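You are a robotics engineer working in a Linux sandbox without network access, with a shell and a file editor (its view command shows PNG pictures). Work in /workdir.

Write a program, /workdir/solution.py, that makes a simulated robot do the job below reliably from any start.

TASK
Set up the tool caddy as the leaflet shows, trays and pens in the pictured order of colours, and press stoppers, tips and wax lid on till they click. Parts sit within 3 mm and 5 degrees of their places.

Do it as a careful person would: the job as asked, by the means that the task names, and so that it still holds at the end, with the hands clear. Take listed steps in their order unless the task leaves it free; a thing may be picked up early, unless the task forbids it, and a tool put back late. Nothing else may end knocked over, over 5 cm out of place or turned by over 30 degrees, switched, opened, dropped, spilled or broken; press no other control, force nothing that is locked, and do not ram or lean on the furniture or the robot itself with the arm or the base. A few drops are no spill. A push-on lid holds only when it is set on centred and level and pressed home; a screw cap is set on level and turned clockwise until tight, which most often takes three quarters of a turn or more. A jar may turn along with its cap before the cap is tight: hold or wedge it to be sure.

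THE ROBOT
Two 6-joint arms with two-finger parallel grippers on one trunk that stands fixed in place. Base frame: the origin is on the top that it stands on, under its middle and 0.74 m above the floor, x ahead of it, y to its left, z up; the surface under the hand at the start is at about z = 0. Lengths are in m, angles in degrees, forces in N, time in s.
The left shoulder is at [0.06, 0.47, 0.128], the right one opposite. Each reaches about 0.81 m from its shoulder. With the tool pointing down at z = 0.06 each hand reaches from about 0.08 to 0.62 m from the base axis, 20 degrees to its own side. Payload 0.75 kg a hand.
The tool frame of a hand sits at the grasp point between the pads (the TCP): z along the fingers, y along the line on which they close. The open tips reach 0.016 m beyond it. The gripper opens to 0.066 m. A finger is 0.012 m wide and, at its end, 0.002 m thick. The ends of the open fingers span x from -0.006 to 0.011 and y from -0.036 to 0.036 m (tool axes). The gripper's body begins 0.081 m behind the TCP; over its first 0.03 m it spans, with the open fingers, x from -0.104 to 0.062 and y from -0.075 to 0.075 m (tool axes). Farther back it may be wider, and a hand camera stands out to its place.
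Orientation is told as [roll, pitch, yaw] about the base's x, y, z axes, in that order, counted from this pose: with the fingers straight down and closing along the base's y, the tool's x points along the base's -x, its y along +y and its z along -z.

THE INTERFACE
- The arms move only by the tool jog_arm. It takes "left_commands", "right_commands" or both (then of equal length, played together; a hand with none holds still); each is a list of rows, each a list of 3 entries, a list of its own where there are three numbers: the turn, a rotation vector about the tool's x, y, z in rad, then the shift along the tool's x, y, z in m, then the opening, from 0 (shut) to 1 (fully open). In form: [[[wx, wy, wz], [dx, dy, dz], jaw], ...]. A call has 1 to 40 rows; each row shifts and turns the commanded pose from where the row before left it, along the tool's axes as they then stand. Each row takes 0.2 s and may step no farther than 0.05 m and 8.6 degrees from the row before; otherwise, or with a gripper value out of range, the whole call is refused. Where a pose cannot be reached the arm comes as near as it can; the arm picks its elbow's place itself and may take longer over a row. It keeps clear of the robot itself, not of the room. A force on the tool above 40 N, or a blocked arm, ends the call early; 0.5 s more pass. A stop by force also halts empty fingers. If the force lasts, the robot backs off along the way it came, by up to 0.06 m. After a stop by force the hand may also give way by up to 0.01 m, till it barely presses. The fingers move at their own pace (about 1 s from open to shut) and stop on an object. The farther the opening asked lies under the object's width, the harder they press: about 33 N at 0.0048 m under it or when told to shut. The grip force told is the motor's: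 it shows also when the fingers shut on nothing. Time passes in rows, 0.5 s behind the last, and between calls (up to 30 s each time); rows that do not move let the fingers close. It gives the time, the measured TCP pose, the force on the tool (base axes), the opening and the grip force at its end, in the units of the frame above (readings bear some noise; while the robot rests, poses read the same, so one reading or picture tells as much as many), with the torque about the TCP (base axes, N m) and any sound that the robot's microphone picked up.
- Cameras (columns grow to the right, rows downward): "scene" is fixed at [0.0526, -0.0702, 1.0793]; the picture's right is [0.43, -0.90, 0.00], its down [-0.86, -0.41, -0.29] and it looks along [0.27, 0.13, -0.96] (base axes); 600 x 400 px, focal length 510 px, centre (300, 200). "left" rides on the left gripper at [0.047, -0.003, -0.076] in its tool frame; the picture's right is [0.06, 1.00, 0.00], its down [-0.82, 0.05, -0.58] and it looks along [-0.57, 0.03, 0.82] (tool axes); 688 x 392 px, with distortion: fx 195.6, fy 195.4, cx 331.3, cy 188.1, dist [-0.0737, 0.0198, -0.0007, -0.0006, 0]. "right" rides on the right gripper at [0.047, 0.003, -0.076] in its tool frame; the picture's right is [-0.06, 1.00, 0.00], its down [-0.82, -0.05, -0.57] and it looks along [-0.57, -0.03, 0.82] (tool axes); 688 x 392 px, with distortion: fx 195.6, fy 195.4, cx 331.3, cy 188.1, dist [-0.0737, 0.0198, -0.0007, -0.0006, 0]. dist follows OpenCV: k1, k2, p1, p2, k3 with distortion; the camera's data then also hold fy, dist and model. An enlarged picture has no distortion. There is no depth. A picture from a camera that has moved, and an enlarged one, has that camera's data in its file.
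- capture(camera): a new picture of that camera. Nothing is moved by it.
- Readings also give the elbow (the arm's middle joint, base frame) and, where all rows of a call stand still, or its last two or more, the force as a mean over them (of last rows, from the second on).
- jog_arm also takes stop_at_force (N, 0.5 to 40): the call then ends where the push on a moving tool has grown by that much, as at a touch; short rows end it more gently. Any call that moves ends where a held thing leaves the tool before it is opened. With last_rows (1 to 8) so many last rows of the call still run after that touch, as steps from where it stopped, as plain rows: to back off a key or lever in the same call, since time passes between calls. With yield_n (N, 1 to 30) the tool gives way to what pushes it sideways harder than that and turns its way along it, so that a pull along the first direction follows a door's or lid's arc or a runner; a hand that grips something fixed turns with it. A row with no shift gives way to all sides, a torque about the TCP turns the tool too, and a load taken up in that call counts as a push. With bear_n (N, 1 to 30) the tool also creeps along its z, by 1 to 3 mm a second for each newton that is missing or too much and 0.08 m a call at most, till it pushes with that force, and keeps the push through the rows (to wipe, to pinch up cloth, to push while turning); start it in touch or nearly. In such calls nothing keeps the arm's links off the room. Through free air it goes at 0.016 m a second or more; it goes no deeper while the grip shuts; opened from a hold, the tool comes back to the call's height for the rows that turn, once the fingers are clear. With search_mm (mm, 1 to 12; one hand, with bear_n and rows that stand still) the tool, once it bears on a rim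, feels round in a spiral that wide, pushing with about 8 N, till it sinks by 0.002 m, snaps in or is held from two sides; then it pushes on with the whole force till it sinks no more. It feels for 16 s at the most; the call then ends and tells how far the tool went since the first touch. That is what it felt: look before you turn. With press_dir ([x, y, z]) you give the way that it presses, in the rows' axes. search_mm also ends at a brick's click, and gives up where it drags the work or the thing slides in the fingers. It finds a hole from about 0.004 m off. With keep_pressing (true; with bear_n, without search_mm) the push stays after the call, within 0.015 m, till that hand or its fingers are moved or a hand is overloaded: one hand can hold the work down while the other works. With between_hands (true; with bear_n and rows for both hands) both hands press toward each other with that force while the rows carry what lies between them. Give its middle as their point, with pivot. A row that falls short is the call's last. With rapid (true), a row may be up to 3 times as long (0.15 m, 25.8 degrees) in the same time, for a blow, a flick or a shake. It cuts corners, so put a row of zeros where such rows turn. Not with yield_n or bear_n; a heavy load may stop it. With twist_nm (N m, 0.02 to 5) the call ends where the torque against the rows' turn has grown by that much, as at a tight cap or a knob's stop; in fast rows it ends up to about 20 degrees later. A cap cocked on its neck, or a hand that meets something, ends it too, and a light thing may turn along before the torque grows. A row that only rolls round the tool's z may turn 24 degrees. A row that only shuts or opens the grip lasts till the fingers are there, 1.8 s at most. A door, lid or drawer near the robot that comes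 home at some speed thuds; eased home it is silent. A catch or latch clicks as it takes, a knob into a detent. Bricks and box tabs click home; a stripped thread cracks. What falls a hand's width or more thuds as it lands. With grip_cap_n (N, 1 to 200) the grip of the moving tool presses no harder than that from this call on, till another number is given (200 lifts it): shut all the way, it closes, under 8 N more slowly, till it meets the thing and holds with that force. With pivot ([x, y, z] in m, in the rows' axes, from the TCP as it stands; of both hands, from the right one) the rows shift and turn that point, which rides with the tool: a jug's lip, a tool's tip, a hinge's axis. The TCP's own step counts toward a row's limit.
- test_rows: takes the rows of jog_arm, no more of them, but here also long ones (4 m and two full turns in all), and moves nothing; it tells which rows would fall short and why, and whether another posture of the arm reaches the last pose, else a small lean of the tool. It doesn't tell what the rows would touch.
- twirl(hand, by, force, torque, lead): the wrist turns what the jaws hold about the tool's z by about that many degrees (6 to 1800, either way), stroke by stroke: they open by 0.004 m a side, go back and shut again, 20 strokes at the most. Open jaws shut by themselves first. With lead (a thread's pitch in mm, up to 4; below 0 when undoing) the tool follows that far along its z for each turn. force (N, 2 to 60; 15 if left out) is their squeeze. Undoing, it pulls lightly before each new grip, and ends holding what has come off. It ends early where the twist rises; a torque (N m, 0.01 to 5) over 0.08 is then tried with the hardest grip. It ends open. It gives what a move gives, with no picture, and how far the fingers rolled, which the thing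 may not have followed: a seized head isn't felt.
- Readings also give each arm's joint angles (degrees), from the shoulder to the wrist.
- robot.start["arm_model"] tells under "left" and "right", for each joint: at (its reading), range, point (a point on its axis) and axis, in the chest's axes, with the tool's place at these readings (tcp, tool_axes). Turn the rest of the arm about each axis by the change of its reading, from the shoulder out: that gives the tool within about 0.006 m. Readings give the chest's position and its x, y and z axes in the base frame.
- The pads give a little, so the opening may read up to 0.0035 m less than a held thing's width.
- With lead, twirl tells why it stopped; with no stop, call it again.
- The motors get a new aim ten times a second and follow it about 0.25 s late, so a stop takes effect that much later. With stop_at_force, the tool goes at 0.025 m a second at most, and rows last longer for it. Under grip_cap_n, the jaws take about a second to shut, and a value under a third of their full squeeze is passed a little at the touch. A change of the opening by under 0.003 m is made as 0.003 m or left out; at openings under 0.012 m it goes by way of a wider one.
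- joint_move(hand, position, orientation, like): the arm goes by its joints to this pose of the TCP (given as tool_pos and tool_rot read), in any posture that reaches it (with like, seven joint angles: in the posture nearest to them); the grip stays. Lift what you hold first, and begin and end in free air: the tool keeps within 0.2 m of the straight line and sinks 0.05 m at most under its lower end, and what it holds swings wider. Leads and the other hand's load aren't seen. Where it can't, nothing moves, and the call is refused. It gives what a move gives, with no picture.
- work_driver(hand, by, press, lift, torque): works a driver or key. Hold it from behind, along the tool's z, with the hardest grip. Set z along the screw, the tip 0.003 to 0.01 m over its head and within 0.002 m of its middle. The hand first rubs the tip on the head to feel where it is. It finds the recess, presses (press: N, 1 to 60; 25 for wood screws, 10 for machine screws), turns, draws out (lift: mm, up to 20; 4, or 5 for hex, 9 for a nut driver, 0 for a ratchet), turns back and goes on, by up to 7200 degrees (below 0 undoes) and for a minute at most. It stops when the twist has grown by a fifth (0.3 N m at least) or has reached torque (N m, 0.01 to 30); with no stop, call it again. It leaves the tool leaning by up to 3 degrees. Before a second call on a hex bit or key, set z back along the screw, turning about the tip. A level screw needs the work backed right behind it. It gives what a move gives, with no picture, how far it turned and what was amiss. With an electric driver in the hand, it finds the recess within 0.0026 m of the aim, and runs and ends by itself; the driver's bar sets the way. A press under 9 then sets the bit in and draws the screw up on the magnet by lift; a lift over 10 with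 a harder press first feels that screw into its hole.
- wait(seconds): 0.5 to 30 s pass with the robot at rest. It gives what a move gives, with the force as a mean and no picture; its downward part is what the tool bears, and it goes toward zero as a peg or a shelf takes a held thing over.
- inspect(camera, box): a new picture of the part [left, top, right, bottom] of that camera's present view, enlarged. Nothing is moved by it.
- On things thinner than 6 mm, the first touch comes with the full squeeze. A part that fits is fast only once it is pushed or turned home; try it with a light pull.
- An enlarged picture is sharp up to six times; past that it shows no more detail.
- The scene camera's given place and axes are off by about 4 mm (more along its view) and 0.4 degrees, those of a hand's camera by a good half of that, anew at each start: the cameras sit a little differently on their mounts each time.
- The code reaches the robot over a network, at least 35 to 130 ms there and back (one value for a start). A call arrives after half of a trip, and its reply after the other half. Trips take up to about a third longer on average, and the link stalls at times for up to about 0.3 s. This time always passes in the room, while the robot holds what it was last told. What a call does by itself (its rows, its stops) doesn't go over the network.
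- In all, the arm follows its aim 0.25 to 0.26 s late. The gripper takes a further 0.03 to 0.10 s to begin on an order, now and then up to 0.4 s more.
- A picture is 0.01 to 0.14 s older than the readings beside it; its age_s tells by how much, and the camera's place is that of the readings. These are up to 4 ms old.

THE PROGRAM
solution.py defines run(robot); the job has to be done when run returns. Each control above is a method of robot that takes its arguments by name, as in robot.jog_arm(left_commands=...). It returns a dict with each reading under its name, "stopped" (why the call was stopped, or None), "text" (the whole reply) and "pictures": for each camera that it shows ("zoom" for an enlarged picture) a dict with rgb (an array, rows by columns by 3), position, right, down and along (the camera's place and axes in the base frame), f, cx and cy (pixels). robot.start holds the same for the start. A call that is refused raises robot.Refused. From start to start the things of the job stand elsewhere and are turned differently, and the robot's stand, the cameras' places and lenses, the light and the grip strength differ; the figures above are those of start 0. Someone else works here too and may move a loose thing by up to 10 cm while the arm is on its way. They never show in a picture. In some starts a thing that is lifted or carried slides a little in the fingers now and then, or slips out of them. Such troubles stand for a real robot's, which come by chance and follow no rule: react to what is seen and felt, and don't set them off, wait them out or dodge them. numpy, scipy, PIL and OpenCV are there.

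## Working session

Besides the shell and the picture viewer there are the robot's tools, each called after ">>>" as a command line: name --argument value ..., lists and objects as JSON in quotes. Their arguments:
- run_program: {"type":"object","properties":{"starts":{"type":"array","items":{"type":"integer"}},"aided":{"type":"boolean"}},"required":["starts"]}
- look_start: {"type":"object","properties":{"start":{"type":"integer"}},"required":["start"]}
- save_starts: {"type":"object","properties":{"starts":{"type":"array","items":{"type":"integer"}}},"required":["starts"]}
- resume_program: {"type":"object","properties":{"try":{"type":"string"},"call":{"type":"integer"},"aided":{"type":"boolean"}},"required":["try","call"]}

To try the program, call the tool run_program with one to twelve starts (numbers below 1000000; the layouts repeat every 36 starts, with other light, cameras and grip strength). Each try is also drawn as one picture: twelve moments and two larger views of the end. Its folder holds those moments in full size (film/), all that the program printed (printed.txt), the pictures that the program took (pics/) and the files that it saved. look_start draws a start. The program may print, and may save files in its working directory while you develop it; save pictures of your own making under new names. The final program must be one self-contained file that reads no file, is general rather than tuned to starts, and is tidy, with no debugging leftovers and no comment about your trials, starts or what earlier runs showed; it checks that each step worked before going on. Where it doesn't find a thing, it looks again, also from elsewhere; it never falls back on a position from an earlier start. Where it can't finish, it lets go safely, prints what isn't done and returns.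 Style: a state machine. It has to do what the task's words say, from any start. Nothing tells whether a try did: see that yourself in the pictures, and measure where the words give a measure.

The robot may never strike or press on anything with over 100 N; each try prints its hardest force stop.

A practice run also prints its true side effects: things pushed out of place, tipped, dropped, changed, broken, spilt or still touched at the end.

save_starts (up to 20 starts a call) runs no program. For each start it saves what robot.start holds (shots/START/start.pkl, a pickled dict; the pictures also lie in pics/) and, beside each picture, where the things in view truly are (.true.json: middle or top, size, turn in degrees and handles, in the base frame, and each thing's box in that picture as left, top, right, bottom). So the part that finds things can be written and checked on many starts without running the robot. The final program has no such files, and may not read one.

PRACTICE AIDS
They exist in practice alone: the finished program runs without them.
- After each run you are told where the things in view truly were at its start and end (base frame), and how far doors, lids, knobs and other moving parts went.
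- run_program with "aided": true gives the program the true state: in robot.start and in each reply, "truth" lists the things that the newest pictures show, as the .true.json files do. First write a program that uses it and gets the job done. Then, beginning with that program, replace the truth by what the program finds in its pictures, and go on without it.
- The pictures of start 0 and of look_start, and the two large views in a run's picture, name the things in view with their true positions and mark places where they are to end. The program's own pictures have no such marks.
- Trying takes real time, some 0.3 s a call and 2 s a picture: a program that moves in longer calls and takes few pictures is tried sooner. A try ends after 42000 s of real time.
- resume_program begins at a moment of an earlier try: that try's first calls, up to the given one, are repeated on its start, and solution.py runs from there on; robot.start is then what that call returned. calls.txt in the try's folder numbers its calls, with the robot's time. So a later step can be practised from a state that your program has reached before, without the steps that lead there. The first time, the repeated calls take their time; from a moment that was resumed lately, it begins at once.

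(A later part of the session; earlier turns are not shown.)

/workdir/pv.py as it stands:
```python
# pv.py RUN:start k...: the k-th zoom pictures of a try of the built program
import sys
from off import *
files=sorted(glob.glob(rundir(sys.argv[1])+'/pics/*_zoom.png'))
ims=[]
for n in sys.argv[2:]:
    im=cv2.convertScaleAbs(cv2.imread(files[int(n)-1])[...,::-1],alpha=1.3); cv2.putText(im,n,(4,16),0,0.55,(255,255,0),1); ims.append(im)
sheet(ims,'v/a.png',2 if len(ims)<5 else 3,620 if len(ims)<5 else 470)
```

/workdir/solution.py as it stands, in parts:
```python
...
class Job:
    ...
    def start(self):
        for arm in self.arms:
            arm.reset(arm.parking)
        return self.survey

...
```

```bash
cd /workdir && grep inspect runs/066_start4874/calls.txt | awk '{n++} $2>540 && $2<740 {printf "%d:%s@%s  ", n,$1,$2}'; echo; awk '$2>620 && $2<720 {printf "%s@%s%s ", $1,$2,($4=="inspect"?"I":"")}' runs/066_start4874/calls.txt; sed -n 1,156p src/parts.py
```

```text
109:330@549.2  110:332@552.4  111:334@556.7  112:336@559.7  113:338@563.4  114:345@571.6  115:347@574.9  116:348@575.0  117:349@575.1  118:358@586.8  119:360@589.1  120:361@589.2  121:362@589.3  122:373@604.4  123:375@607.5  124:377@611.8  125:382@617.1  126:384@621.0  127:385@621.0  128:386@621.1  129:397@634.2  130:401@638.8  131:403@644.3  132:424@672.5  133:426@676.5  134:444@700.8  135:446@705.9  136:451@711.0  137:453@712.2  138:454@712.3  139:455@712.4  140:456@712.5  141:458@714.4  142:459@714.5  143:460@714.5  144:473@730.8  145:475@733.2  146:476@733.3  147:477@733.4  148:478@733.5  
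383@620.9 384@621.0I 385@621.0I 386@621.1I 387@622.5 388@623.9 389@625.0 390@626.4 391@627.7 392@629.1 393@630.5 394@631.8 395@633.2 396@634.1 397@634.2I 398@635.1 399@636.7 400@638.8 401@638.8I 402@644.3 403@644.3I 404@645.7 405@647.1 406@648.4 407@649.8 408@651.0 409@652.4 410@653.8 411@654.7 412@656.3 413@657.8 414@659.4 415@660.7 416@662.1 417@663.4 418@664.8 419@666.1 420@667.3 421@668.7 422@670.2 423@672.5 424@672.5I 425@676.4 426@676.5I 427@678.0 428@679.1 429@680.5 430@681.8 431@682.8 432@684.3 433@685.9 434@687.4 435@689.0 436@690.4 437@691.9 438@693.3 439@694.6 440@695.8 441@696.7 442@698.3 443@700.8 444@700.8I 445@705.8 446@705.9I 447@707.3 448@708.5 449@709.4 450@711.0 451@711.0I 452@712.2 453@712.2I 454@712.3I 455@712.4I 456@712.5I 457@714.3 458@714.4I 459@714.5I 460@714.5I 461@716.0 462@717.4 463@718.8 464@719.9 from fit import *

# ---------------------------------------------------- the things of the job

MM = 0.001
POCKET_FLOOR = 0.012
TRAY_SEATS = [pose(None, [x * MM, -0.026, POCKET_FLOOR]) for x in (-96, -32, 32, 96)]
PEN_SEATS = [pose(None, [x * MM, 0.058, POCKET_FLOOR]) for x in (-96, -36, 24)]
POT_SEAT = pose(None, [0.096, 0.058, POCKET_FLOOR])
STOPPER_SEAT = pose(None, [0, 0.0371, 0.003])
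LID_SEAT = pose(None, [0, 0, 0.015])
TIP_SEAT = pose(None, [0, 0, 0.104])
PEN_REST_FLOOR = 0.012
# The rest's rails and plate: from and to where along a pen that lies on it, and their height.
PEN_REST = [(0.011, 0.023, 0.021), (0.081, 0.093, 0.021), (0.011, 0.093, 0.006)]


def caddy_shape():
    shape = Shape().prism(rectangle(-132, 132, -83, 83) * MM, 0, 0.018, weights=[0.5, 1], caps=(False, False))
    shape.prism(rectangle(-132, 54, 30, 83) * MM, 0.018, 0.034, weights=[0.5, 1], ends=(Z, Z))
    pocket = mirrored([[23.15, -46.6], [23.15, 12.25], [10.9, 46.65]]) * MM
    for seat in TRAY_SEATS:
        shape.hollow(pocket + seat[:2, 3], POCKET_FLOOR, 0.018)
    for seat in PEN_SEATS:
        shape.hollow(circle(0.00735, seat[:2, 3]), POCKET_FLOOR, 0.034, curved=True, sides=0, weights=[0, 1])
    return shape.hollow(circle(0.01755, POT_SEAT[:2, 3]), POCKET_FLOOR, 0.018, curved=True, sides=0)


def tray_shape():
    base = mirrored([[22.6, -46], [22.6, 12], [10.5, 46]]) * MM
    wall = mirrored([[22.6, -46], [22.6, 12], [10.55, 28.1], [10.55, 46], [6.05, 46], [6.05, 42.6],
                     [8.45, 42.6], [8.45, 31.7], [6.05, 31.7], [6.05, 29.35], [8.45, 29.35],
                     [8.46, 27.4], [20.5, 11.4], [20.5, -43.8]]) * MM
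    shape = Shape().prism(base, 0, 0.002, weights=[0.6, 0.3], sides=0, caps=(True, False))
    return shape.prism(wall, 0.002, 0.017, weights=[0.3, 1], sides=0.5, ends=(Z, Z), caps=(False, False))


def stopper_shape():
    rings = [(6.8, 3.7, 0), (8.1, 5, 2.05), (8.1, 5, 27), (7.15, 4, 28)]
    return Shape().loft([level(rectangle(-x, x, -y, y), z) * MM for x, y, z in rings])


def tip_shape():
    shape = Shape().turned(np.array([(3.1, 1.2), (4.56, 0), (7, 0), (7, 13.06), (4.96, 16.04)]) * MM,
                           weights=[1, 1, 1, 0.5, 1])
    return shape.prism(rectangle(-5.34, 5.34, -1.45, 1.45) * MM, 0.01604, 0.0258, weights=[0, 1])


def pot_shape():
    profile = np.array([(17, 0), (17, 15), (14.1, 15.01), (14.1, 21), (12.9, 21.01)]) * MM
    return Shape().turned(profile, weights=[1, 1, 0.01, 1, 1])


def lid_shape():
    profile = np.array([(0.5, 9), (14.4, 8.99), (14.41, 0), (17.3, 0), (17.3, 9.6), (16.3, 11)]) * MM
    return Shape().turned(profile, weights=[0, 0, 1, 1, 1, 1], sides=np.array([[0], [0], [0], [1], [1]]))


def pen_shape():
    shape = Shape().turned(np.array([(5, 0), (6.9, 2), (6.9, 98), (5.7, 104)]) * MM, weights=[1, -1, -1, 1])
    nib = np.array([(2.85, 104), (2.85, 109.5), (2.2, 111.2), (1, 112)]) * MM
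    return shape.turned(nib, weights=[0, -3, -3, -3], sides=3)


ROUND = 24
TAMP_GAP = 0.003
ANY_WAY = range(0, 360, 12)
UPRIGHT, UPSIDE_DOWN, ON_Y, ON_X = np.eye(3), rx(180 * RAD), rx(90 * RAD), ry(90 * RAD)


class Kind:
    """A sort of thing.

    turns: how many of its turns about z look alike; sink: how far it goes into its seat;
    slack: how far off it may be aimed; lowest: the least height of the fingers over its foot;
    catch: how far before its seat it clicks, if it does;
    grips: (closing axis, point, width, cost), where no axis means any across z;
    tamps: grips from which the fingers' ends come down on it after TAMP_GAP;
    rests: (orientation, floor, headings to try), the usual one first;
    twins: poses that look much like its own; face: the points whose outline has its colour.
    """

    def __init__(self, name, shape, colours, turns, sink=0.0, slack=0.001, lowest=0.002, catch=0.0,
                 grips=(), tamps=(), rests=(), twins=(), face=None):
        self.name, self.shape, self.colours, self.turns = name, shape, colours, turns
        self.sink, self.slack, self.lowest, self.catch = sink, slack, lowest, catch
        self.grips, self.tamps, self.rests, self.twins = grips, tamps, rests, twins
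        self.group = [(shape, np.eye(4))]
        low, high = shape.vertices.min(0), shape.vertices.max(0)
        self.middle, self.half = (low + high) / 2, (high - low) / 2
        self.corners, self.long = box_points(low, high, 1.0), self.half.max() > 0.03
        self.hull = np.unique(shape.vertices, axis=0)
        self.face = self.hull if face is None else face
        self.skin = np.vstack([self.hull[::1 + len(self.hull) // 60],
                               box_points(low * 0.7, high * [0.7, 0.7, 1], 0.012)])

    def resting(self, R, middle, floor=0.0):
        """The pose with this orientation that has its middle over a point and rests at floor."""
        T = pose(R, np.r_[middle[:2], 0] - R @ self.middle)
        return shifted(T, Z * (floor - apply(T, self.hull)[:, 2].min()))

    def alike(self, T):
        """The poses that can't be told from T."""
        return [T @ pose(rz(2 * math.pi * k / self.turns)) for k in range(self.turns)]

    def nearest(self, T, other):
        return min(self.alike(T), key=lambda A: -np.trace(A[:3, :3].T @ other[:3, :3]))

    def levelled(self, R):
        """The nearest orientation in which it stays when it is put down."""
        ups = [T[:3, :3] @ rest[2] for T in self.alike(np.eye(4)) for rest, _, _ in self.rests]
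        if any(axis is None for axis, *_ in self.grips):
            ups.append(unit(R[2] * [1, 1, 0]))
        up = R @ max(ups, key=lambda up: up @ R[2])
        return rot(unit(np.cross(up, Z)) * math.acos(min(1.0, up[2]))) @ R

    def stands(self, R):
        return self.levelled(R)[2] @ R[2] > 0.95


def box_points(low, high, spacing):
    """Points over the surface of a box, its corners included."""
    axes = [np.linspace(a, b, math.ceil((b - a) / spacing) + 1) for a, b in zip(low, high)]
    grid = np.stack(np.meshgrid(*axes), -1).reshape(-1, 3)
    return grid[(np.isclose(grid, low) | np.isclose(grid, high)).any(1)]


CADDY = Kind("caddy", caddy_shape(), ["wood"], 1)
TRAY = Kind("tray", tray_shape(), ["green", "white", "pink", "blue"], 1, sink=0.006, lowest=0.0085,
            grips=[(X, (0, -0.012, 0.008), 0.0452, 0), (X, (0, 0.037, 0.008), 0.0211, 0.8),
                   (Y, (0, -0.0449, 0.008), 0.0022, 1.2)],
            rests=[(R, 0.0, ANY_WAY) for R in (UPRIGHT, UPSIDE_DOWN, ON_Y, ON_X, ON_X.T)])
STOPPER = Kind("stopper", stopper_shape(), ["yellow"] * 4, 2, sink=0.014, slack=0.0006, catch=0.0008,
               grips=[(X, (0, 0, 0.0225), 0.0162, 0), (Y, (0, 0, 0.0225), 0.01, 0.2), (Z, (0, 0, 0.014), 0.028, 0.4)],
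               tamps=[(X, (0, 0, 0.0325), 0.0, 0), (Y, (0, 0, 0.0325), 0.0, 0.3)],
               rests=[(R, 0.0, ANY_WAY) for R in (ON_Y, ON_X, UPRIGHT)] + [(UPSIDE_DOWN, 0.0, [])],
               twins=[pose(ry(math.pi), [0, 0, 0.028])])
POT = Kind("wax pot", pot_shape(), ["wax"], ROUND, sink=0.006, slack=0.0008, lowest=0.008,
           grips=[(None, (0, 0, 0.008), 0.034, 0)], face=level(circle(0.0129, count=16), 0.021),
           rests=[(UPRIGHT, 0.0, [0]), (UPSIDE_DOWN, 0.0, [0]), (ON_Y, 0.0, ANY_WAY)])
LID = Kind("lid", lid_shape(), ["red"], ROUND, sink=0.006, slack=0.0005, lowest=0.003, catch=0.0018,
           grips=[(None, (0, 0, 0.005), 0.035, 0)], tamps=[(None, (0, 0, 0.0155), 0.0, 0)],
           rests=[(UPRIGHT, 0.0, [0]), (UPSIDE_DOWN, 0.0, [0]), (ON_Y, 0.0, ANY_WAY)])
PEN = Kind("pen", pen_shape(), ["purple", "orange", "teal"], ROUND, sink=0.022,
           grips=[(None, (0, 0, z * MM), 0.0138, cost)
                  for z, cost in ((58, 0), (46, 0.2), (72, 0.3), (88, 2), (22, 2))],
           rests=[(ON_Y, floor, range(0, 360, 6)) for floor in (PEN_REST_FLOOR, 0.0)],
           twins=[pose(ry(math.pi), [0, 0, z]) for z in (0.104, 0.112)],
           face=np.vstack([level(circle(0.0069, count=12), z) for z in (0.001, 0.103)]))
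TIP = Kind("tip", tip_shape(), ["white"] * 3, 2, sink=0.008, catch=0.0035,
           grips=[(None, (0, 0, 0.0075), 0.014, 0), (Z, (0, 0, 0.0129), 0.0258, 0.6)],
           tamps=[(Y, (0, 0, 0.0205), 0.0029, 0), (X, (0, 0, 0.02), 0.0107, 1)],
           rests=[(ON_X, 0.0, ANY_WAY), (UPRIGHT, 0.0, ANY_WAY)],
           twins=[pose(rz(a * RAD)) for a in range(30, 180, 30)])
```

```bash
cd /workdir && python pv.py 66:4874 128 129 130 131 132 133 134 135 136 137 139 140
```

```text
(no output)
```

View /workdir/v/a.png

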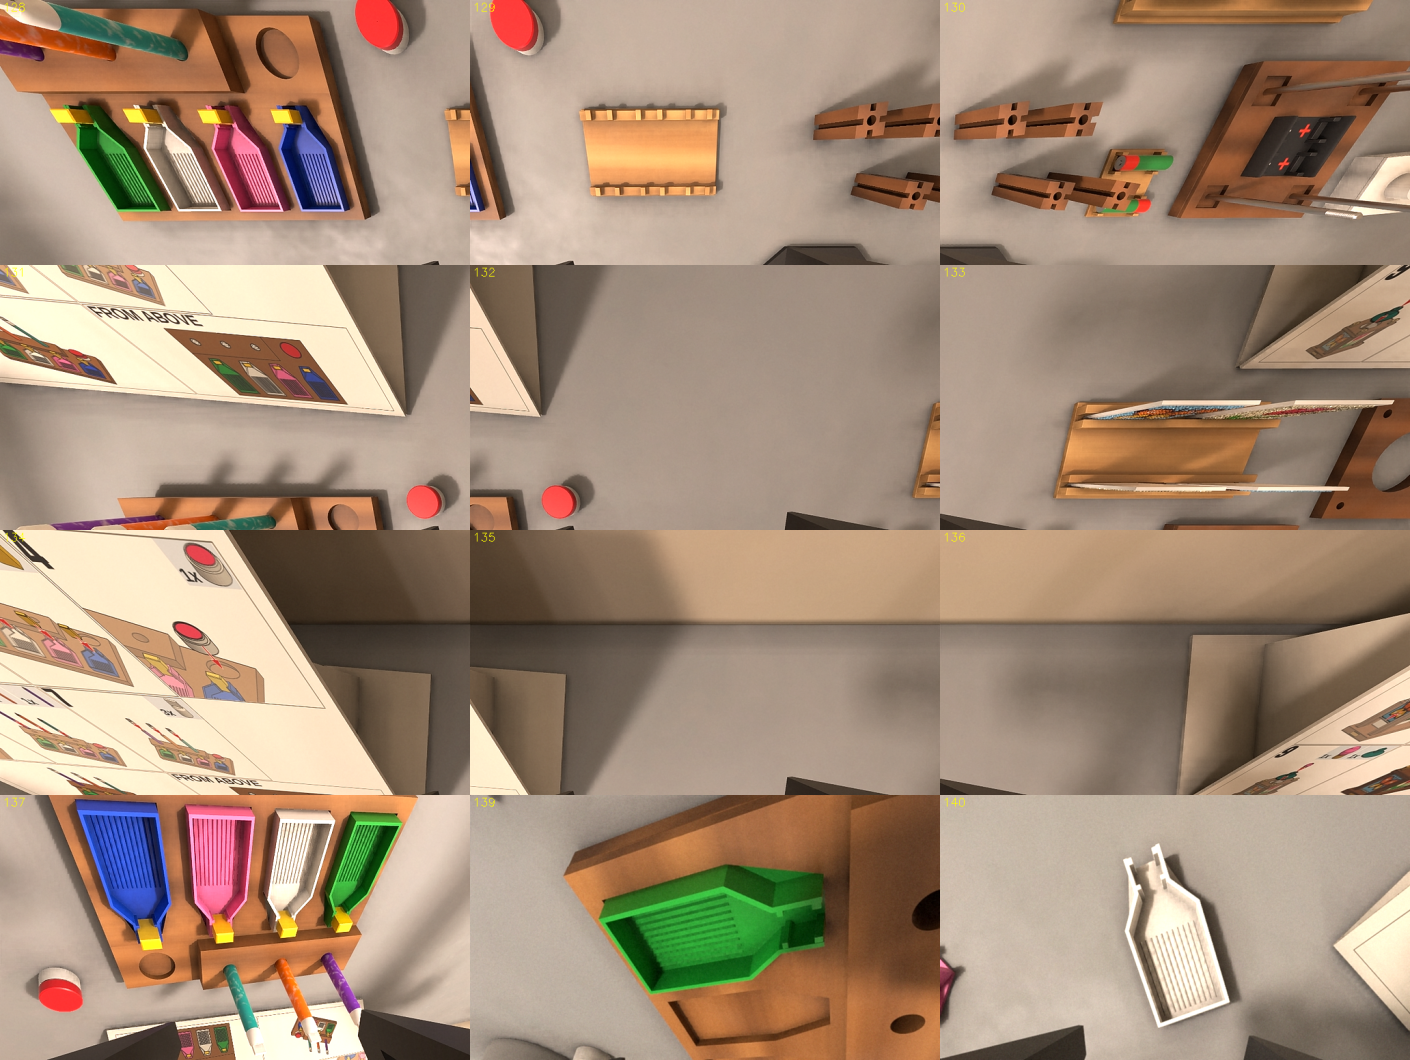

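```bash
cd /workdir && sed -i "s#files=sorted(glob.glob(rundir(sys.argv\[1\])+'/pics/\*_zoom.png'))#files=sorted(glob.glob(rundir(sys.argv[1])+'/pics/*_zoom.png'),key=lambda s:int(s.split('/')[-1].split('_')[0]))#" pv.py && grep -n files= pv.py && python pv.py 66:4874 128 129 130 131 132 133 134 135 136 137 139 140; cmp solution.py built_065.py && echo same
```

```text
4:files=sorted(glob.glob(rundir(sys.argv[1])+'/pics/*_zoom.png'),key=lambda s:int(s.split('/')[-1].split('_')[0]))
same
```

View /workdir/v/a.png

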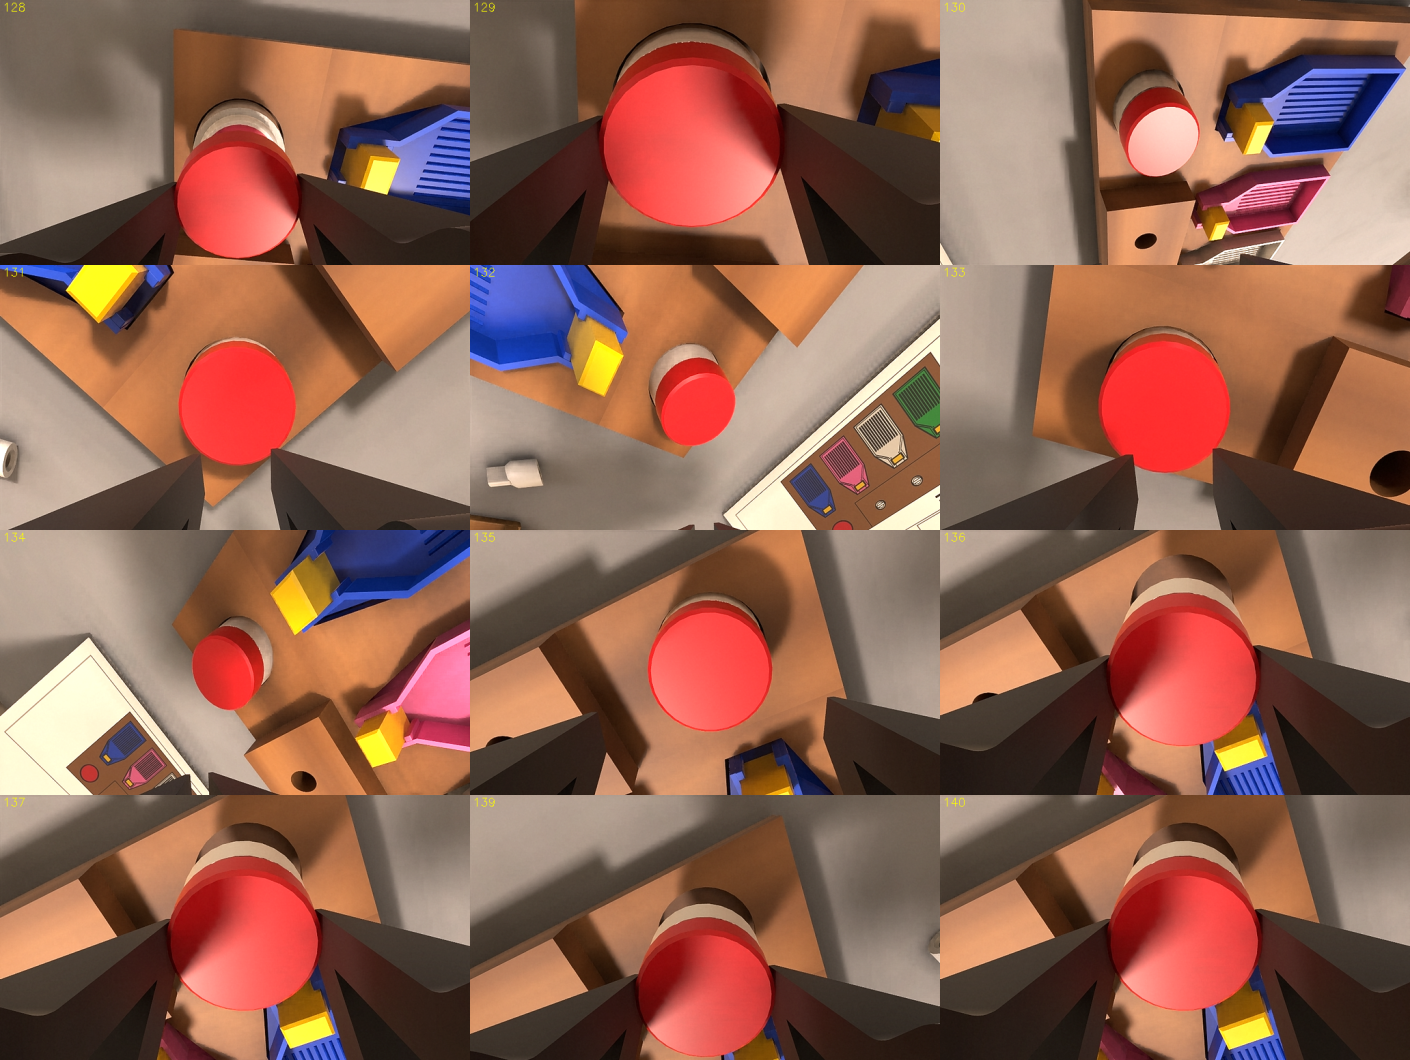

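```bash
cd /workdir && sed -n 60,205p src/arm.py; cat probe.py
```

```text
    def line(self, start, goal, step=0.01, rows=1):
        """Joint readings along a straight move of the tool; None if it leaves the reach."""
        distance, angle = gap(start, goal)
        count = max(rows, math.ceil(distance / step), math.ceil(angle / (3 * RAD)))
        path = [self.solve(blend(start, goal, (k + 1) / count), 0) for k in range(count)]
        if any(q is None for q in path) or np.abs(np.diff(path, axis=0)).max(initial=0) > 0.6:
            return None
        return path

    # Friction

    def play(self, q):
        """Where each joint rests against its aim under gravity, and half its dead band."""
        axes, points, T = self.chain.frames(q)
        torque = np.zeros(6)
        for weight, at, last in ((7.8, 0.3 * points[1] + 0.7 * points[2], 2),
                                 (7.4, (points[2] + points[3]) / 2, 3),
                                 (8.3, apply(T, [-0.018, 0, -0.115]), 6)):
            torque[:last] -= weight * np.cross(axes, at - points)[:last, 2]
        sag = np.array([0, 0.22, 0.4, -0.05, -0.04, 0]) + np.array([0, 0.153, 0, 0.6, 0.6, 0.5]) * torque
        band = np.array([0.13, 0.5 + 0.08 * abs(torque[1]), 0.42, 0.15, 0.22, 0.14])
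        return sag * RAD, band * RAD

    def lead(self):
        """How far each aim lies ahead of its joint."""
        return self.aim - self.q + self.play(self.q)[0] - self.bias

    # Commands

    def fuse(self, reading):
        """The joint angles that agree best with their own readings and with a reading of the tool."""
        T = self.chain.forward(self.joints)
        miss = np.r_[reading[:3, 3] - T[:3, 3], rotvec(reading[:3, :3] @ T[:3, :3].T)]
        J = self.chain.jacobian(self.joints)
        noise = spread(0.00012, 0.12)
        return self.joints + np.linalg.solve(J.T @ noise @ J + np.eye(6) / (0.04 * RAD) ** 2, J.T @ noise @ miss)

    def note(self, reply):
        self.joints = np.array(reply[self.name + "_joint angles"])[Chain.USED] * RAD
        self.q = self.fuse(pose(from_rpy(reply[self.name + "_tool_rot"]), reply[self.name + "_tool_pos"]))
        self.width = reply[self.name + "_grip_width"]
        self.force = np.array(reply.get(self.name + "_mean force") or reply[self.name + "_wrist_force"])
        self.reply = reply

    def reset(self, q):
        """Goes to q by the joints, after which the arm's aim is known again."""
        T = self.chain.forward(q)
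        self.note(self.robot.joint_move(hand=self.name, position=T[:3, 3].tolist(), orientation=to_rpy(T),
                                        like=np.insert(q / RAD, 2, 0.0).tolist()))
        self.aim, self.bias, self.push, self.astray = q.copy(), np.zeros(6), 0.0, False
        self.goal = self.tool(q)

    def regain(self):
        """After a call that was cut short: lifts the tool clear and makes the arm's aim known again."""
        self.aim, self.push, self.astray = self.q.copy(), 0.0, False
        tool = self.tool()
        paths = (self.line(tool, shifted(tool, 0.03 * way)) for way in (Z, -tool[:3, 2]))
        with contextlib.suppress(Setback, StopIteration):
            self.follow(next(filter(None, paths)), free=False)
        self.reset(self.q)

    def send(self, aims, opening=None):
        """Plays joint aims as rows."""
        self.jaw = self.jaw if opening is None else float(np.clip(opening / FULL_OPENING, 0, 1))
        rows, at, before = [], self.chain.forward(self.aim), self.aim
        for aim in aims:
            count = int(np.abs(aim - before).max() / (10 * RAD))
            while True:
                count += 1
                marks = [self.chain.forward(before + (aim - before) * k / count) for k in range(count + 1)]
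                if (np.max([gap(a, b) for a, b in zip(marks, marks[1:])], 0) < (0.045, 8 * RAD)).all():
                    break
            for mark in marks[1:]:
                step = offset_of(at, mark).round(4)
                rows.append([step[3:].tolist(), step[:3].tolist(), self.jaw])
                at = nudged(at, step)
            before = aim
        self.astray = True
        for first in range(0, len(rows), 40):
            self.note(self.robot.jog_arm(**{self.name + "_commands": rows[first:first + 40]}))
            self.clicks += any(line.startswith("heard") and ("click" in line or "snap" in line)
                               for line in self.reply["text"].splitlines())
            trace_sound(self.reply)
            if self.reply["stopped"] or "out of reach" in self.reply["text"]:
                raise Setback(self.reply["stopped"] or "the arm fell short")
        self.aim, self.astray = before, False

    def follow(self, path, opening=None, free=True, push=0.0):
        """Takes the joints along a path, each led through its dead band first; push is added to their aims."""
        lead, start = self.lead() - self.push, self.q
        aims, before, run = [], start, np.zeros(6)
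        for q in path:
            move = q - before
            sag, band = self.play(q)
            way = np.sign(move)
            least = band * np.where(np.abs(run + move) > 1.0 * RAD, 1.0, 0.9)
            wanted = np.where(np.abs(move) > 0.015 * RAD, way * np.clip(way * lead, least, band + 0.3 * RAD),
                              np.clip(lead, -0.8 * band, 0.8 * band))
            if not aims and np.abs(wanted - lead).max() > 0.2 * RAD:
                aims.append(start - self.play(start)[0] + self.bias + lead + 0.8 * (wanted - lead) + self.push)
            aims.append(q - sag + self.bias + wanted + push)
            run = np.where(run * move >= 0, run + move, move)
            lead, before = wanted, q
        self.push, self.goal = push, self.tool(path[-1])
        self.send(aims, opening)
        trace_move(self, start, path[-1], free)
        if free:
            slid = np.abs(run) - np.sign(run) * (before - self.q) > 1.0 * RAD
            self.bias += 0.25 * np.where(slid, self.lead() - np.sign(run) * self.play(self.q)[1], 0)

    def move(self, *poses, step=0.01, rows=3, opening=None, free=True):
        """Takes the tool along straight lines through these poses; in touch (not free), from where it was last sent."""
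        path, at = [], self.tool() if free else self.goal
        for T in poses:
            piece = self.line(at, T, step, rows)
            if piece is None:
                raise Setback("a straight move is out of reach")
            path, at = path + piece, T
        self.follow(path, opening, free)

    def settle(self, T, point, tolerance):
        """Moves until a point of the tool is where pose T has it, within tolerance (twice that in height)."""
        for tries in range(12):
            self.move(T)
            miss = apply(self.tool(), point) - apply(T, point)
            trace("settle", miss * 1000)
            if np.linalg.norm(miss * [1, 1, 0.5]) < tolerance + 0.00007 * tries:
                break

    def grip(self, opening):
        self.send([self.aim], opening)

    def bear(self, T, point, force):
        """Heads for a pose, pushing with a force (base axes) at a point of the tool."""
        q = self.solve(T, 0)
        if q is None:
            raise Setback("a push is out of reach")
        axes, points, tool = self.chain.frames(self.q + self.zeros)
        self.follow([q] * 4, free=False, push=np.cross(axes, apply(tool, point) - points) @ force / self.STIFFNESS)

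    def ease(self):
        """Takes all push off the tool, where it stands."""
        self.push, self.goal = 0.0, self.tool()
        self.send([self.q - self.play(self.q)[0] + self.bias] * 2)

    # Pictures
def run(robot):
    print(robot.start["text"][:900])
    r = robot.capture(camera="right")
    print(r["text"][:200])
    for t in r["truth"]:
        if "wax" in str(t): print(t)
```

```bash
cd /workdir && cat > probe.py <<'E'
def run(robot):
    print([l for l in robot.start["text"].splitlines() if "heard" in l or "sound" in l], robot.start["t"], robot.start.get("right_wrist_force"), robot.start.get("left_wrist_force"))
    seen=set()
    for cam in ("right","left"):
        r = robot.inspect(camera=cam, box=[240,60,440,260])
        for t in r["truth"]:
            if "wax" in str(t): print({k:v for k,v in t.items() if k not in ('box',)})
E
cp probe.py solution.py; cat runs/066_start4874/pics/$(ls runs/066_start4874/pics | sort -n | sed -n 500p | sed 's/png/json/') | head -c 600
```

```text
{"position": [0.2714, -0.3914, 0.3889], "right": [-0.0158, -0.9997, 0.0188], "down": [-0.8694, 0.023, 0.4935], "along": [-0.4938, -0.0086, -0.8696], "f": 472.8, "cx": 801.1, "cy": 486.2, "age_s": 0.075}
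```

>>> resume_program --try "066_start4874" --call 398 --aided true

```text
start 4874: the program ran to its end; ended at 635 s after 2 calls; force stops 0; side effects: none; picture: runs/067_start4874/film.png
truly, at the start (base frame, m): tool caddy middle [0.28, 0.03, 0.017], turned -90.0 degrees; spouted tray middle [0.446, 0.479, 0.009], turned 100.0 degrees; spouted tray middle [0.419, 0.348, 0.009], turned -31.0 degrees; spouted tray middle [0.269, 0.468, 0.009], turned -99.0 degrees; spouted tray middle [0.203, 0.231, 0.009], turned -64.0 degrees; resin pen middle [0.257, -0.319, 0.019], turned -90.0 degrees; resin pen middle [0.257, -0.221, 0.019], turned -90.0 degrees; resin pen middle [0.257, -0.271, 0.019], turned -90.0 degrees; wax pot middle [0.084, 0.011, 0.011], turned -96.0 degrees; spout stopper middle [0.4, 0.187, 0.005], turned -7.0 degrees; spout stopper middle [0.282, 0.389, 0.005], turned 46.0 degrees; spout stopper middle [0.31, 0.202, 0.005], turned -162.0 degrees; spout stopper middle [0.391, -0.007, 0.005], turned 106.0 degrees; placer tip middle [0.286, -0.156, 0.007], turned -152.0 degrees; placer tip middle [0.285, -0.402, 0.007], turned -110.0 degrees; placer tip middle [0.085, -0.24, 0.007], turned 62.0 degrees
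truly, at the end (base frame, m): tool caddy middle [0.28, 0.03, 0.017], turned -90.0 degrees; spouted tray middle [0.255, 0.126, 0.021], turned -90.0 degrees; spouted tray middle [0.255, 0.062, 0.021], turned -90.0 degrees; spouted tray middle [0.254, -0.003, 0.021], turned -90.0 degrees; spouted tray middle [0.254, -0.067, 0.021], turned -90.0 degrees; resin pen middle [0.257, -0.319, 0.019], turned -90.0 degrees; resin pen middle [0.257, -0.221, 0.019], turned -90.0 degrees; resin pen middle [0.257, -0.271, 0.019], turned -90.0 degrees; wax pot middle [0.338, -0.065, 0.023], turned -40.0 degrees; spout stopper middle [0.292, 0.126, 0.029], turned 90.0 degrees; spout stopper middle [0.291, -0.003, 0.029], turned 90.0 degrees; spout stopper middle [0.291, -0.067, 0.029], turned 90.0 degrees; spout stopper middle [0.292, 0.062, 0.029], turned 90.0 degrees; placer tip middle [0.286, -0.156, 0.007], turned -152.0 degrees; placer tip middle [0.285, -0.402, 0.007], turned -110.0 degrees; placer tip middle [0.085, -0.24, 0.007], turned 62.0 degrees
['heard: snap'] 635.1 [-1.4, -3.7, -1.2] [5.9, -1.1, 3.6]
{'name': 'wax pot', 'centre': [0.338, -0.065, 0.023], 'size': [0.034, 0.034, 0.021], 'yaw': -40.0, 'tilt': 0, 'foot_top_z': [0.012, 0.033]}
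{'name': 'wax pot', 'centre': [0.338, -0.065, 0.023], 'size': [0.034, 0.034, 0.021], 'yaw': -40.0, 'tilt': 0, 'foot_top_z': [0.012, 0.033]}
```

```bash
cd /workdir && ls -d runs/06*3801 runs/059_start3801; for d in runs/06*3801; do echo $d; head -c 1500 $d/printed.txt; head -3 $d/calls.txt; done; awk '$2>560 && $2<760 {printf "%s@%s%s ", $1,$2,($4=="inspect"?"I":"")}' runs/059_start3801/calls.txt; sed -n 205,235p src/arm.py; sed -n 15,32p src/arm.py; grep -n "clicks" src/*.py
```

```text
runs/059_start3801
runs/060_start3801
runs/061_start3801
runs/060_start3801
t: 611.3
left_tool_pos: [0.3012, 0.4723, 0.3001]
left_tool_rot: [0.2, -0.1, 0.1]
left_wrist_force: [6.9, -0.8, 2.9]
left_mean force: [5.91, -1.18, 3.55]
left_ft_torque: [-0.02, -0.1, 0.0]
left_grip_width: 0.0231
left_grip_force: 0.0
left_joint angles: [-0.3, -20.8, 0.0, 97.3, -0.2, 103.5, -0.3]
left_elbow: [0.0089, 0.4702, 0.43]
right_tool_pos: [0.2952, -0.1257, 0.0457]
right_tool_rot: [1.2, 1.9, 106.1]
right_wrist_force: [-1.1, -3.2, 20.9]
right_mean force: [-2.13, -2.93, 20.63]
right_ft_torque: [0.11, -0.23, 0.01]
right_grip_width: 0.0338
right_grip_force: 26.7
right_joint angles: [56.0, 20.5, 0.0, 97.9, -0.8, 63.7, -49.7]
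right_elbow: [0.15, -0.337, 0.388]
right joints allow a turn about the tool's z of: [220.0, -120.0]
chest position: [0.0001, 0.0, 0.1279]
chest axes: [[1.0, 0.0, 0.0002], [0.0, 1.0, -0.0001], [-0.0002, 0.0001, 1.0]]
taken
{'name': 'wax pot', 'centre': [0.293, -0.124, 0.022], 'size': [0.034, 0.034, 0.021], 'yaw': -16.0, 'tilt': 0, 'foot_top_z': [0.012, 0.033]}
1 1.8 s joint_move
2 3.6 s joint_move
3 9.5 s jog_arm
runs/061_start3801
t: 700.0
left_tool_pos: [0.3011, 0.4723, 0.3001]
left_tool_rot: [0.1, -0.1, 0.2]
left_wrist_force: [0.4, -0.9, -1.1]
left_ft_torque: [0.05, -0.08, 0.04]
left_grip_width: 0.0231
left_grip_force: 0.0
left_joint angles: [-0.4, -20.8, 0.0, 97.3, -0.1, 103.5, -0.3]
left_elbow: [0.009, 0.47, 0.43]
right_tool_pos: [0.3185, -0.1499, 0.1355]
right_tool_rot: [-13.1, -35.3, 171.7]
right_wrist_force: [-5.5, -2.5, -1.5]
right_ft_torque: [0.03, -0.21, -0.08]
right_grip_width: 0.0061
right_grip_force: 0.0
right_joint angles: [35.5, 20.6, 0.0, 87.6, 33.5, 89.3, -137.8]
right_elbow: [0.1909, -0.3761, 0.388]
right joints allow a turn about the tool's z of: [310.0, -30.0]
chest position: [0.0001, 0.0, 0.1279]
chest axes: [[1.0, 0.0, 0.0], [0.0, 1.0, 0.0], [0.0, 0.0, 1.0]]
stops so far: 1, the hardest at 40 N
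taken
{'name': 'wax pot', 'centre': [0.294, -0.124, 0.023], 'size': [0.034, 0.034, 0.021], 'yaw': -14.0, 'tilt': 0, 'foot_top_z': [0.012, 0.033]}
{'name': 'wax pot lid', 'centre': [0.295, -0.124, 0.034], 'size': [0.035, 0.035, 0.011], 'yaw': 70.0, 'tilt': 0, 'foot_top_z': [0.028, 0.039]}
1 1.8 s joint_move
2 3.6 s joint_move
3 9.5 s jog_arm
330@561.1 331@562.5 332@563.9 333@565.3 334@566.7 335@568.1 336@569.6 337@571.4 338@573.1 339@574.0 340@575.9 341@577.5 342@580.0 343@580.1I 344@582.0 345@582.1I 346@584.7 347@584.8I 348@586.2 349@587.4 350@588.8 351@589.8 352@591.4 353@591.5I 354@593.1 355@593.2I 356@593.4I 357@593.5I 358@594.9 359@596.1 360@597.5 361@598.9 362@600.1 363@601.5 364@602.9 365@604.1 366@605.5 367@606.9 368@608.3 369@609.9 370@611.3 371@612.3 372@612.4I 373@613.4 374@615.0 375@617.3 376@617.4I 377@623.9 378@624.0I 379@625.5 380@626.7 381@627.7 382@629.1 383@630.7 384@632.2 385@633.6 386@635.0 387@636.4 388@638.0 389@639.5 390@640.5 391@641.5 392@643.1 393@645.4 394@645.5I 395@650.0 396@650.0I 397@651.5 398@652.7 399@654.0 400@655.5 401@656.6 402@657.6 403@659.2 404@660.9 405@662.3 406@663.6 407@665.0 408@666.4 409@667.6 410@669.0 411@670.8 412@672.4 413@673.2 414@675.6 415@675.7I 416@681.1 417@681.2I 418@682.7 419@684.1 420@685.1 421@686.7 422@688.3 423@689.7 424@691.3 425@692.7 426@694.1 427@695.1 428@696.1 429@697.7 430@700.0 431@700.0I 432@702.9 433@703.0I 434@710.8 435@710.9I 436@712.4 437@713.7 438@715.1 439@716.4 440@718.0 441@718.0I 442@725.1 443@725.2I 444@725.3I 445@725.4I 446@726.9 447@728.4 448@729.9 449@731.3 450@733.1 451@734.8 452@735.8 453@737.0 454@739.0 455@743.4 456@743.5I 457@746.8 458@746.9I 459@752.6 460@752.8I 461@754.2 462@755.6 463@757.0 464@758.2 465@759.8 466@759.9I     # Pictures

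    def aimed(self, eye, target, up):
        """The tool pose that puts the camera at eye, with the target in the part of its view above the fingers."""
        along = unit(np.subtract(target, eye))
        right = unit(np.cross(along, up))
        return pose(np.c_[right, np.cross(along, right), along] @ rx(-27 * RAD), eye) @ inv(self.mount)

    def look(self, points=None, most=6.0):
        """An enlarged picture that holds these points (base frame), or the whole view."""
        low, high = np.zeros(2), self.size.astype(float)
        if points is not None:
            C = apply(inv(self.camera()), points)
            xy = np.clip(C[:, :2] / np.maximum(C[:, 2:], 0.01), -2, 2)
            square = np.minimum((xy ** 2).sum(1, keepdims=True), 4)
            k1, k2 = self.optics["dist"][:2]
            uv = xy * (1 + k1 * square + k2 * square ** 2) * self.optics["f"] + [self.optics["cx"], self.optics["cy"]]
            uv = np.clip(uv, 0, self.size)
            half = self.size * max(0.5 / most, (np.ptp(uv, axis=0) / self.size).max() / 2)
            middle = np.clip((uv.min(0) + uv.max(0)) / 2, half, self.size - half)
            low, high = middle - half, middle + half
        return self.zoom(np.r_[low, high])

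    def zoom(self, box):
        picture = self.robot.inspect(camera=self.name, box=[int(round(b)) for b in box])["pictures"]["zoom"]
        q = self.fuse(camera_of(picture) @ inv(self.drawn_mount))
        view = View(picture, self.camera(q))
        view.arm, view.q, view.opening = self, q, self.width
        view.held = [(self.thing.kind.shape, self.tool(q) @ self.hold)] if self.thing else []
        trace_view(view)
        return view

    # Prior spreads: the stand's shift and turn, the joints' zeros, the camera's shift and turn.
    SPREAD = np.r_[0.006, 0.006, 0.002, np.array([0.3, 0.3, 0.3, 1.5, 0.4, 0.5, 2.5, 2.5, 2.5]) * RAD,
                   [0.003] * 3, [0.25 * RAD] * 3]
    STIFFNESS = np.array([200.0, 280.0, 330.0, 70.0, 95.0, 30.0])

    def __init__(self, robot, name):
        start = robot.start
        self.robot, self.name = robot, name
        self.chain = Chain(start["arm_model"][name], start["chest position"])
        self.note(start)
        self.aim, self.bias, self.jaw = self.q.copy(), np.zeros(6), 1.0
        self.optics = {k: v for k, v in start["pictures"][name].items() if k != "rgb"}
        self.size = np.array(start["pictures"][name]["rgb"].shape[1::-1])
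        self.drawn_mount = inv(self.chain.forward(self.q)) @ camera_of(self.optics)
        self.calibrate(np.zeros(len(self.SPREAD)))
        self.grey = self.thing = self.hold = self.goal = None
        self.clicks, self.push, self.astray = 0, 0.0, False
src/arm.py:32:        self.clicks, self.push, self.astray = 0, 0.0, False
src/arm.py:140:            self.clicks += any(line.startswith("heard") and ("click" in line or "snap" in line)
src/job.py:20:        self.tries = self.clicks = self.setbacks = self.reviews = 0
src/job.py:120:        self.clicks = arm.clicks
src/job.py:222:        """Pushes harder and harder till the part clicks or the fingers slide; false if it stands on the seat's rim."""
src/job.py:226:            if arm.clicks > self.clicks:
src/job.py:233:        thing.clicked = arm.clicks > self.clicks
src/job.py:351:            if arm.thing and (thing.seated or thing.kind.catch and arm.clicks > self.clicks):
src/job.py:378:        self.thing.clicked |= arm.clicks > self.clicks
src/parts.py:76:    catch: how far before its seat it clicks, if it does;
```

>>> resume_program --try "059_start3801" --call 373 --aided true

```text
start 3801: the program ran to its end; ended at 614 s after 2 calls; force stops 0; side effects: none; picture: runs/068_start3801/film.png
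truly, at the start (base frame, m): tool caddy middle [0.234, -0.029, 0.017], turned -89.0 degrees; spouted tray middle [0.236, 0.231, 0.009], turned -101.0 degrees; spouted tray middle [0.389, 0.176, 0.009], turned 72.0 degrees; spouted tray middle [0.285, 0.347, 0.009], turned -55.0 degrees; spouted tray middle [0.082, 0.153, 0.009], turned -175.0 degrees; resin pen middle [0.287, -0.411, 0.019], turned -96.0 degrees; resin pen middle [0.298, -0.314, 0.019], turned -96.0 degrees; resin pen middle [0.292, -0.363, 0.019], turned -96.0 degrees; wax pot middle [0.369, -0.172, 0.011], turned -140.0 degrees; spout stopper middle [0.37, 0.338, 0.005], turned 74.0 degrees; spout stopper middle [0.392, 0.285, 0.005], turned -36.0 degrees; spout stopper middle [0.541, 0.334, 0.005], turned -60.0 degrees; spout stopper middle [0.507, 0.252, 0.005], turned -87.0 degrees; placer tip middle [0.306, -0.208, 0.007], turned 156.0 degrees; placer tip middle [0.399, -0.314, 0.007], turned 131.0 degrees; placer tip middle [0.157, -0.238, 0.007], turned 105.0 degrees
truly, at the end (base frame, m): tool caddy middle [0.234, -0.029, 0.017], turned -89.0 degrees; spouted tray middle [0.206, 0.066, 0.021], turned -89.0 degrees; spouted tray middle [0.208, 0.003, 0.021], turned -89.0 degrees; spouted tray middle [0.209, -0.061, 0.021], turned -89.0 degrees; spouted tray middle [0.211, -0.125, 0.021], turned -89.0 degrees; resin pen middle [0.287, -0.411, 0.019], turned -96.0 degrees; resin pen middle [0.298, -0.314, 0.019], turned -96.0 degrees; resin pen middle [0.292, -0.363, 0.019], turned -96.0 degrees; wax pot middle [0.293, -0.124, 0.023], turned -16.0 degrees; spout stopper middle [0.248, -0.124, 0.029], turned 91.0 degrees; spout stopper middle [0.245, 0.004, 0.029], turned -89.0 degrees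; spout stopper middle [0.243, 0.067, 0.029], turned -89.0 degrees; spout stopper middle [0.246, -0.061, 0.029], turned 91.0 degrees; placer tip middle [0.306, -0.208, 0.007], turned 156.0 degrees; placer tip middle [0.157, -0.238, 0.007], turned 105.0 degrees; wax pot lid middle [0.294, -0.123, 0.034], turned 68.0 degrees
['heard: snap'] 613.4 [2.5, 2.1, 0.3] [6.9, -0.8, 2.9]
{'name': 'wax pot', 'centre': [0.293, -0.124, 0.023], 'size': [0.034, 0.034, 0.021], 'yaw': -16.0, 'tilt': 0, 'foot_top_z': [0.012, 0.033]}
{'name': 'wax pot lid', 'centre': [0.294, -0.123, 0.034], 'size': [0.035, 0.035, 0.011], 'yaw': 68.0, 'tilt': 0, 'foot_top_z': [0.028, 0.039]}
{'name': 'wax pot', 'centre': [0.293, -0.124, 0.023], 'size': [0.034, 0.034, 0.021], 'yaw': -16.0, 'tilt': 0, 'foot_top_z': [0.012, 0.033]}
{'name': 'wax pot lid', 'centre': [0.294, -0.123, 0.034], 'size': [0.035, 0.035, 0.011], 'yaw': 68.0, 'tilt': 0, 'foot_top_z': [0.028, 0.039]}
```

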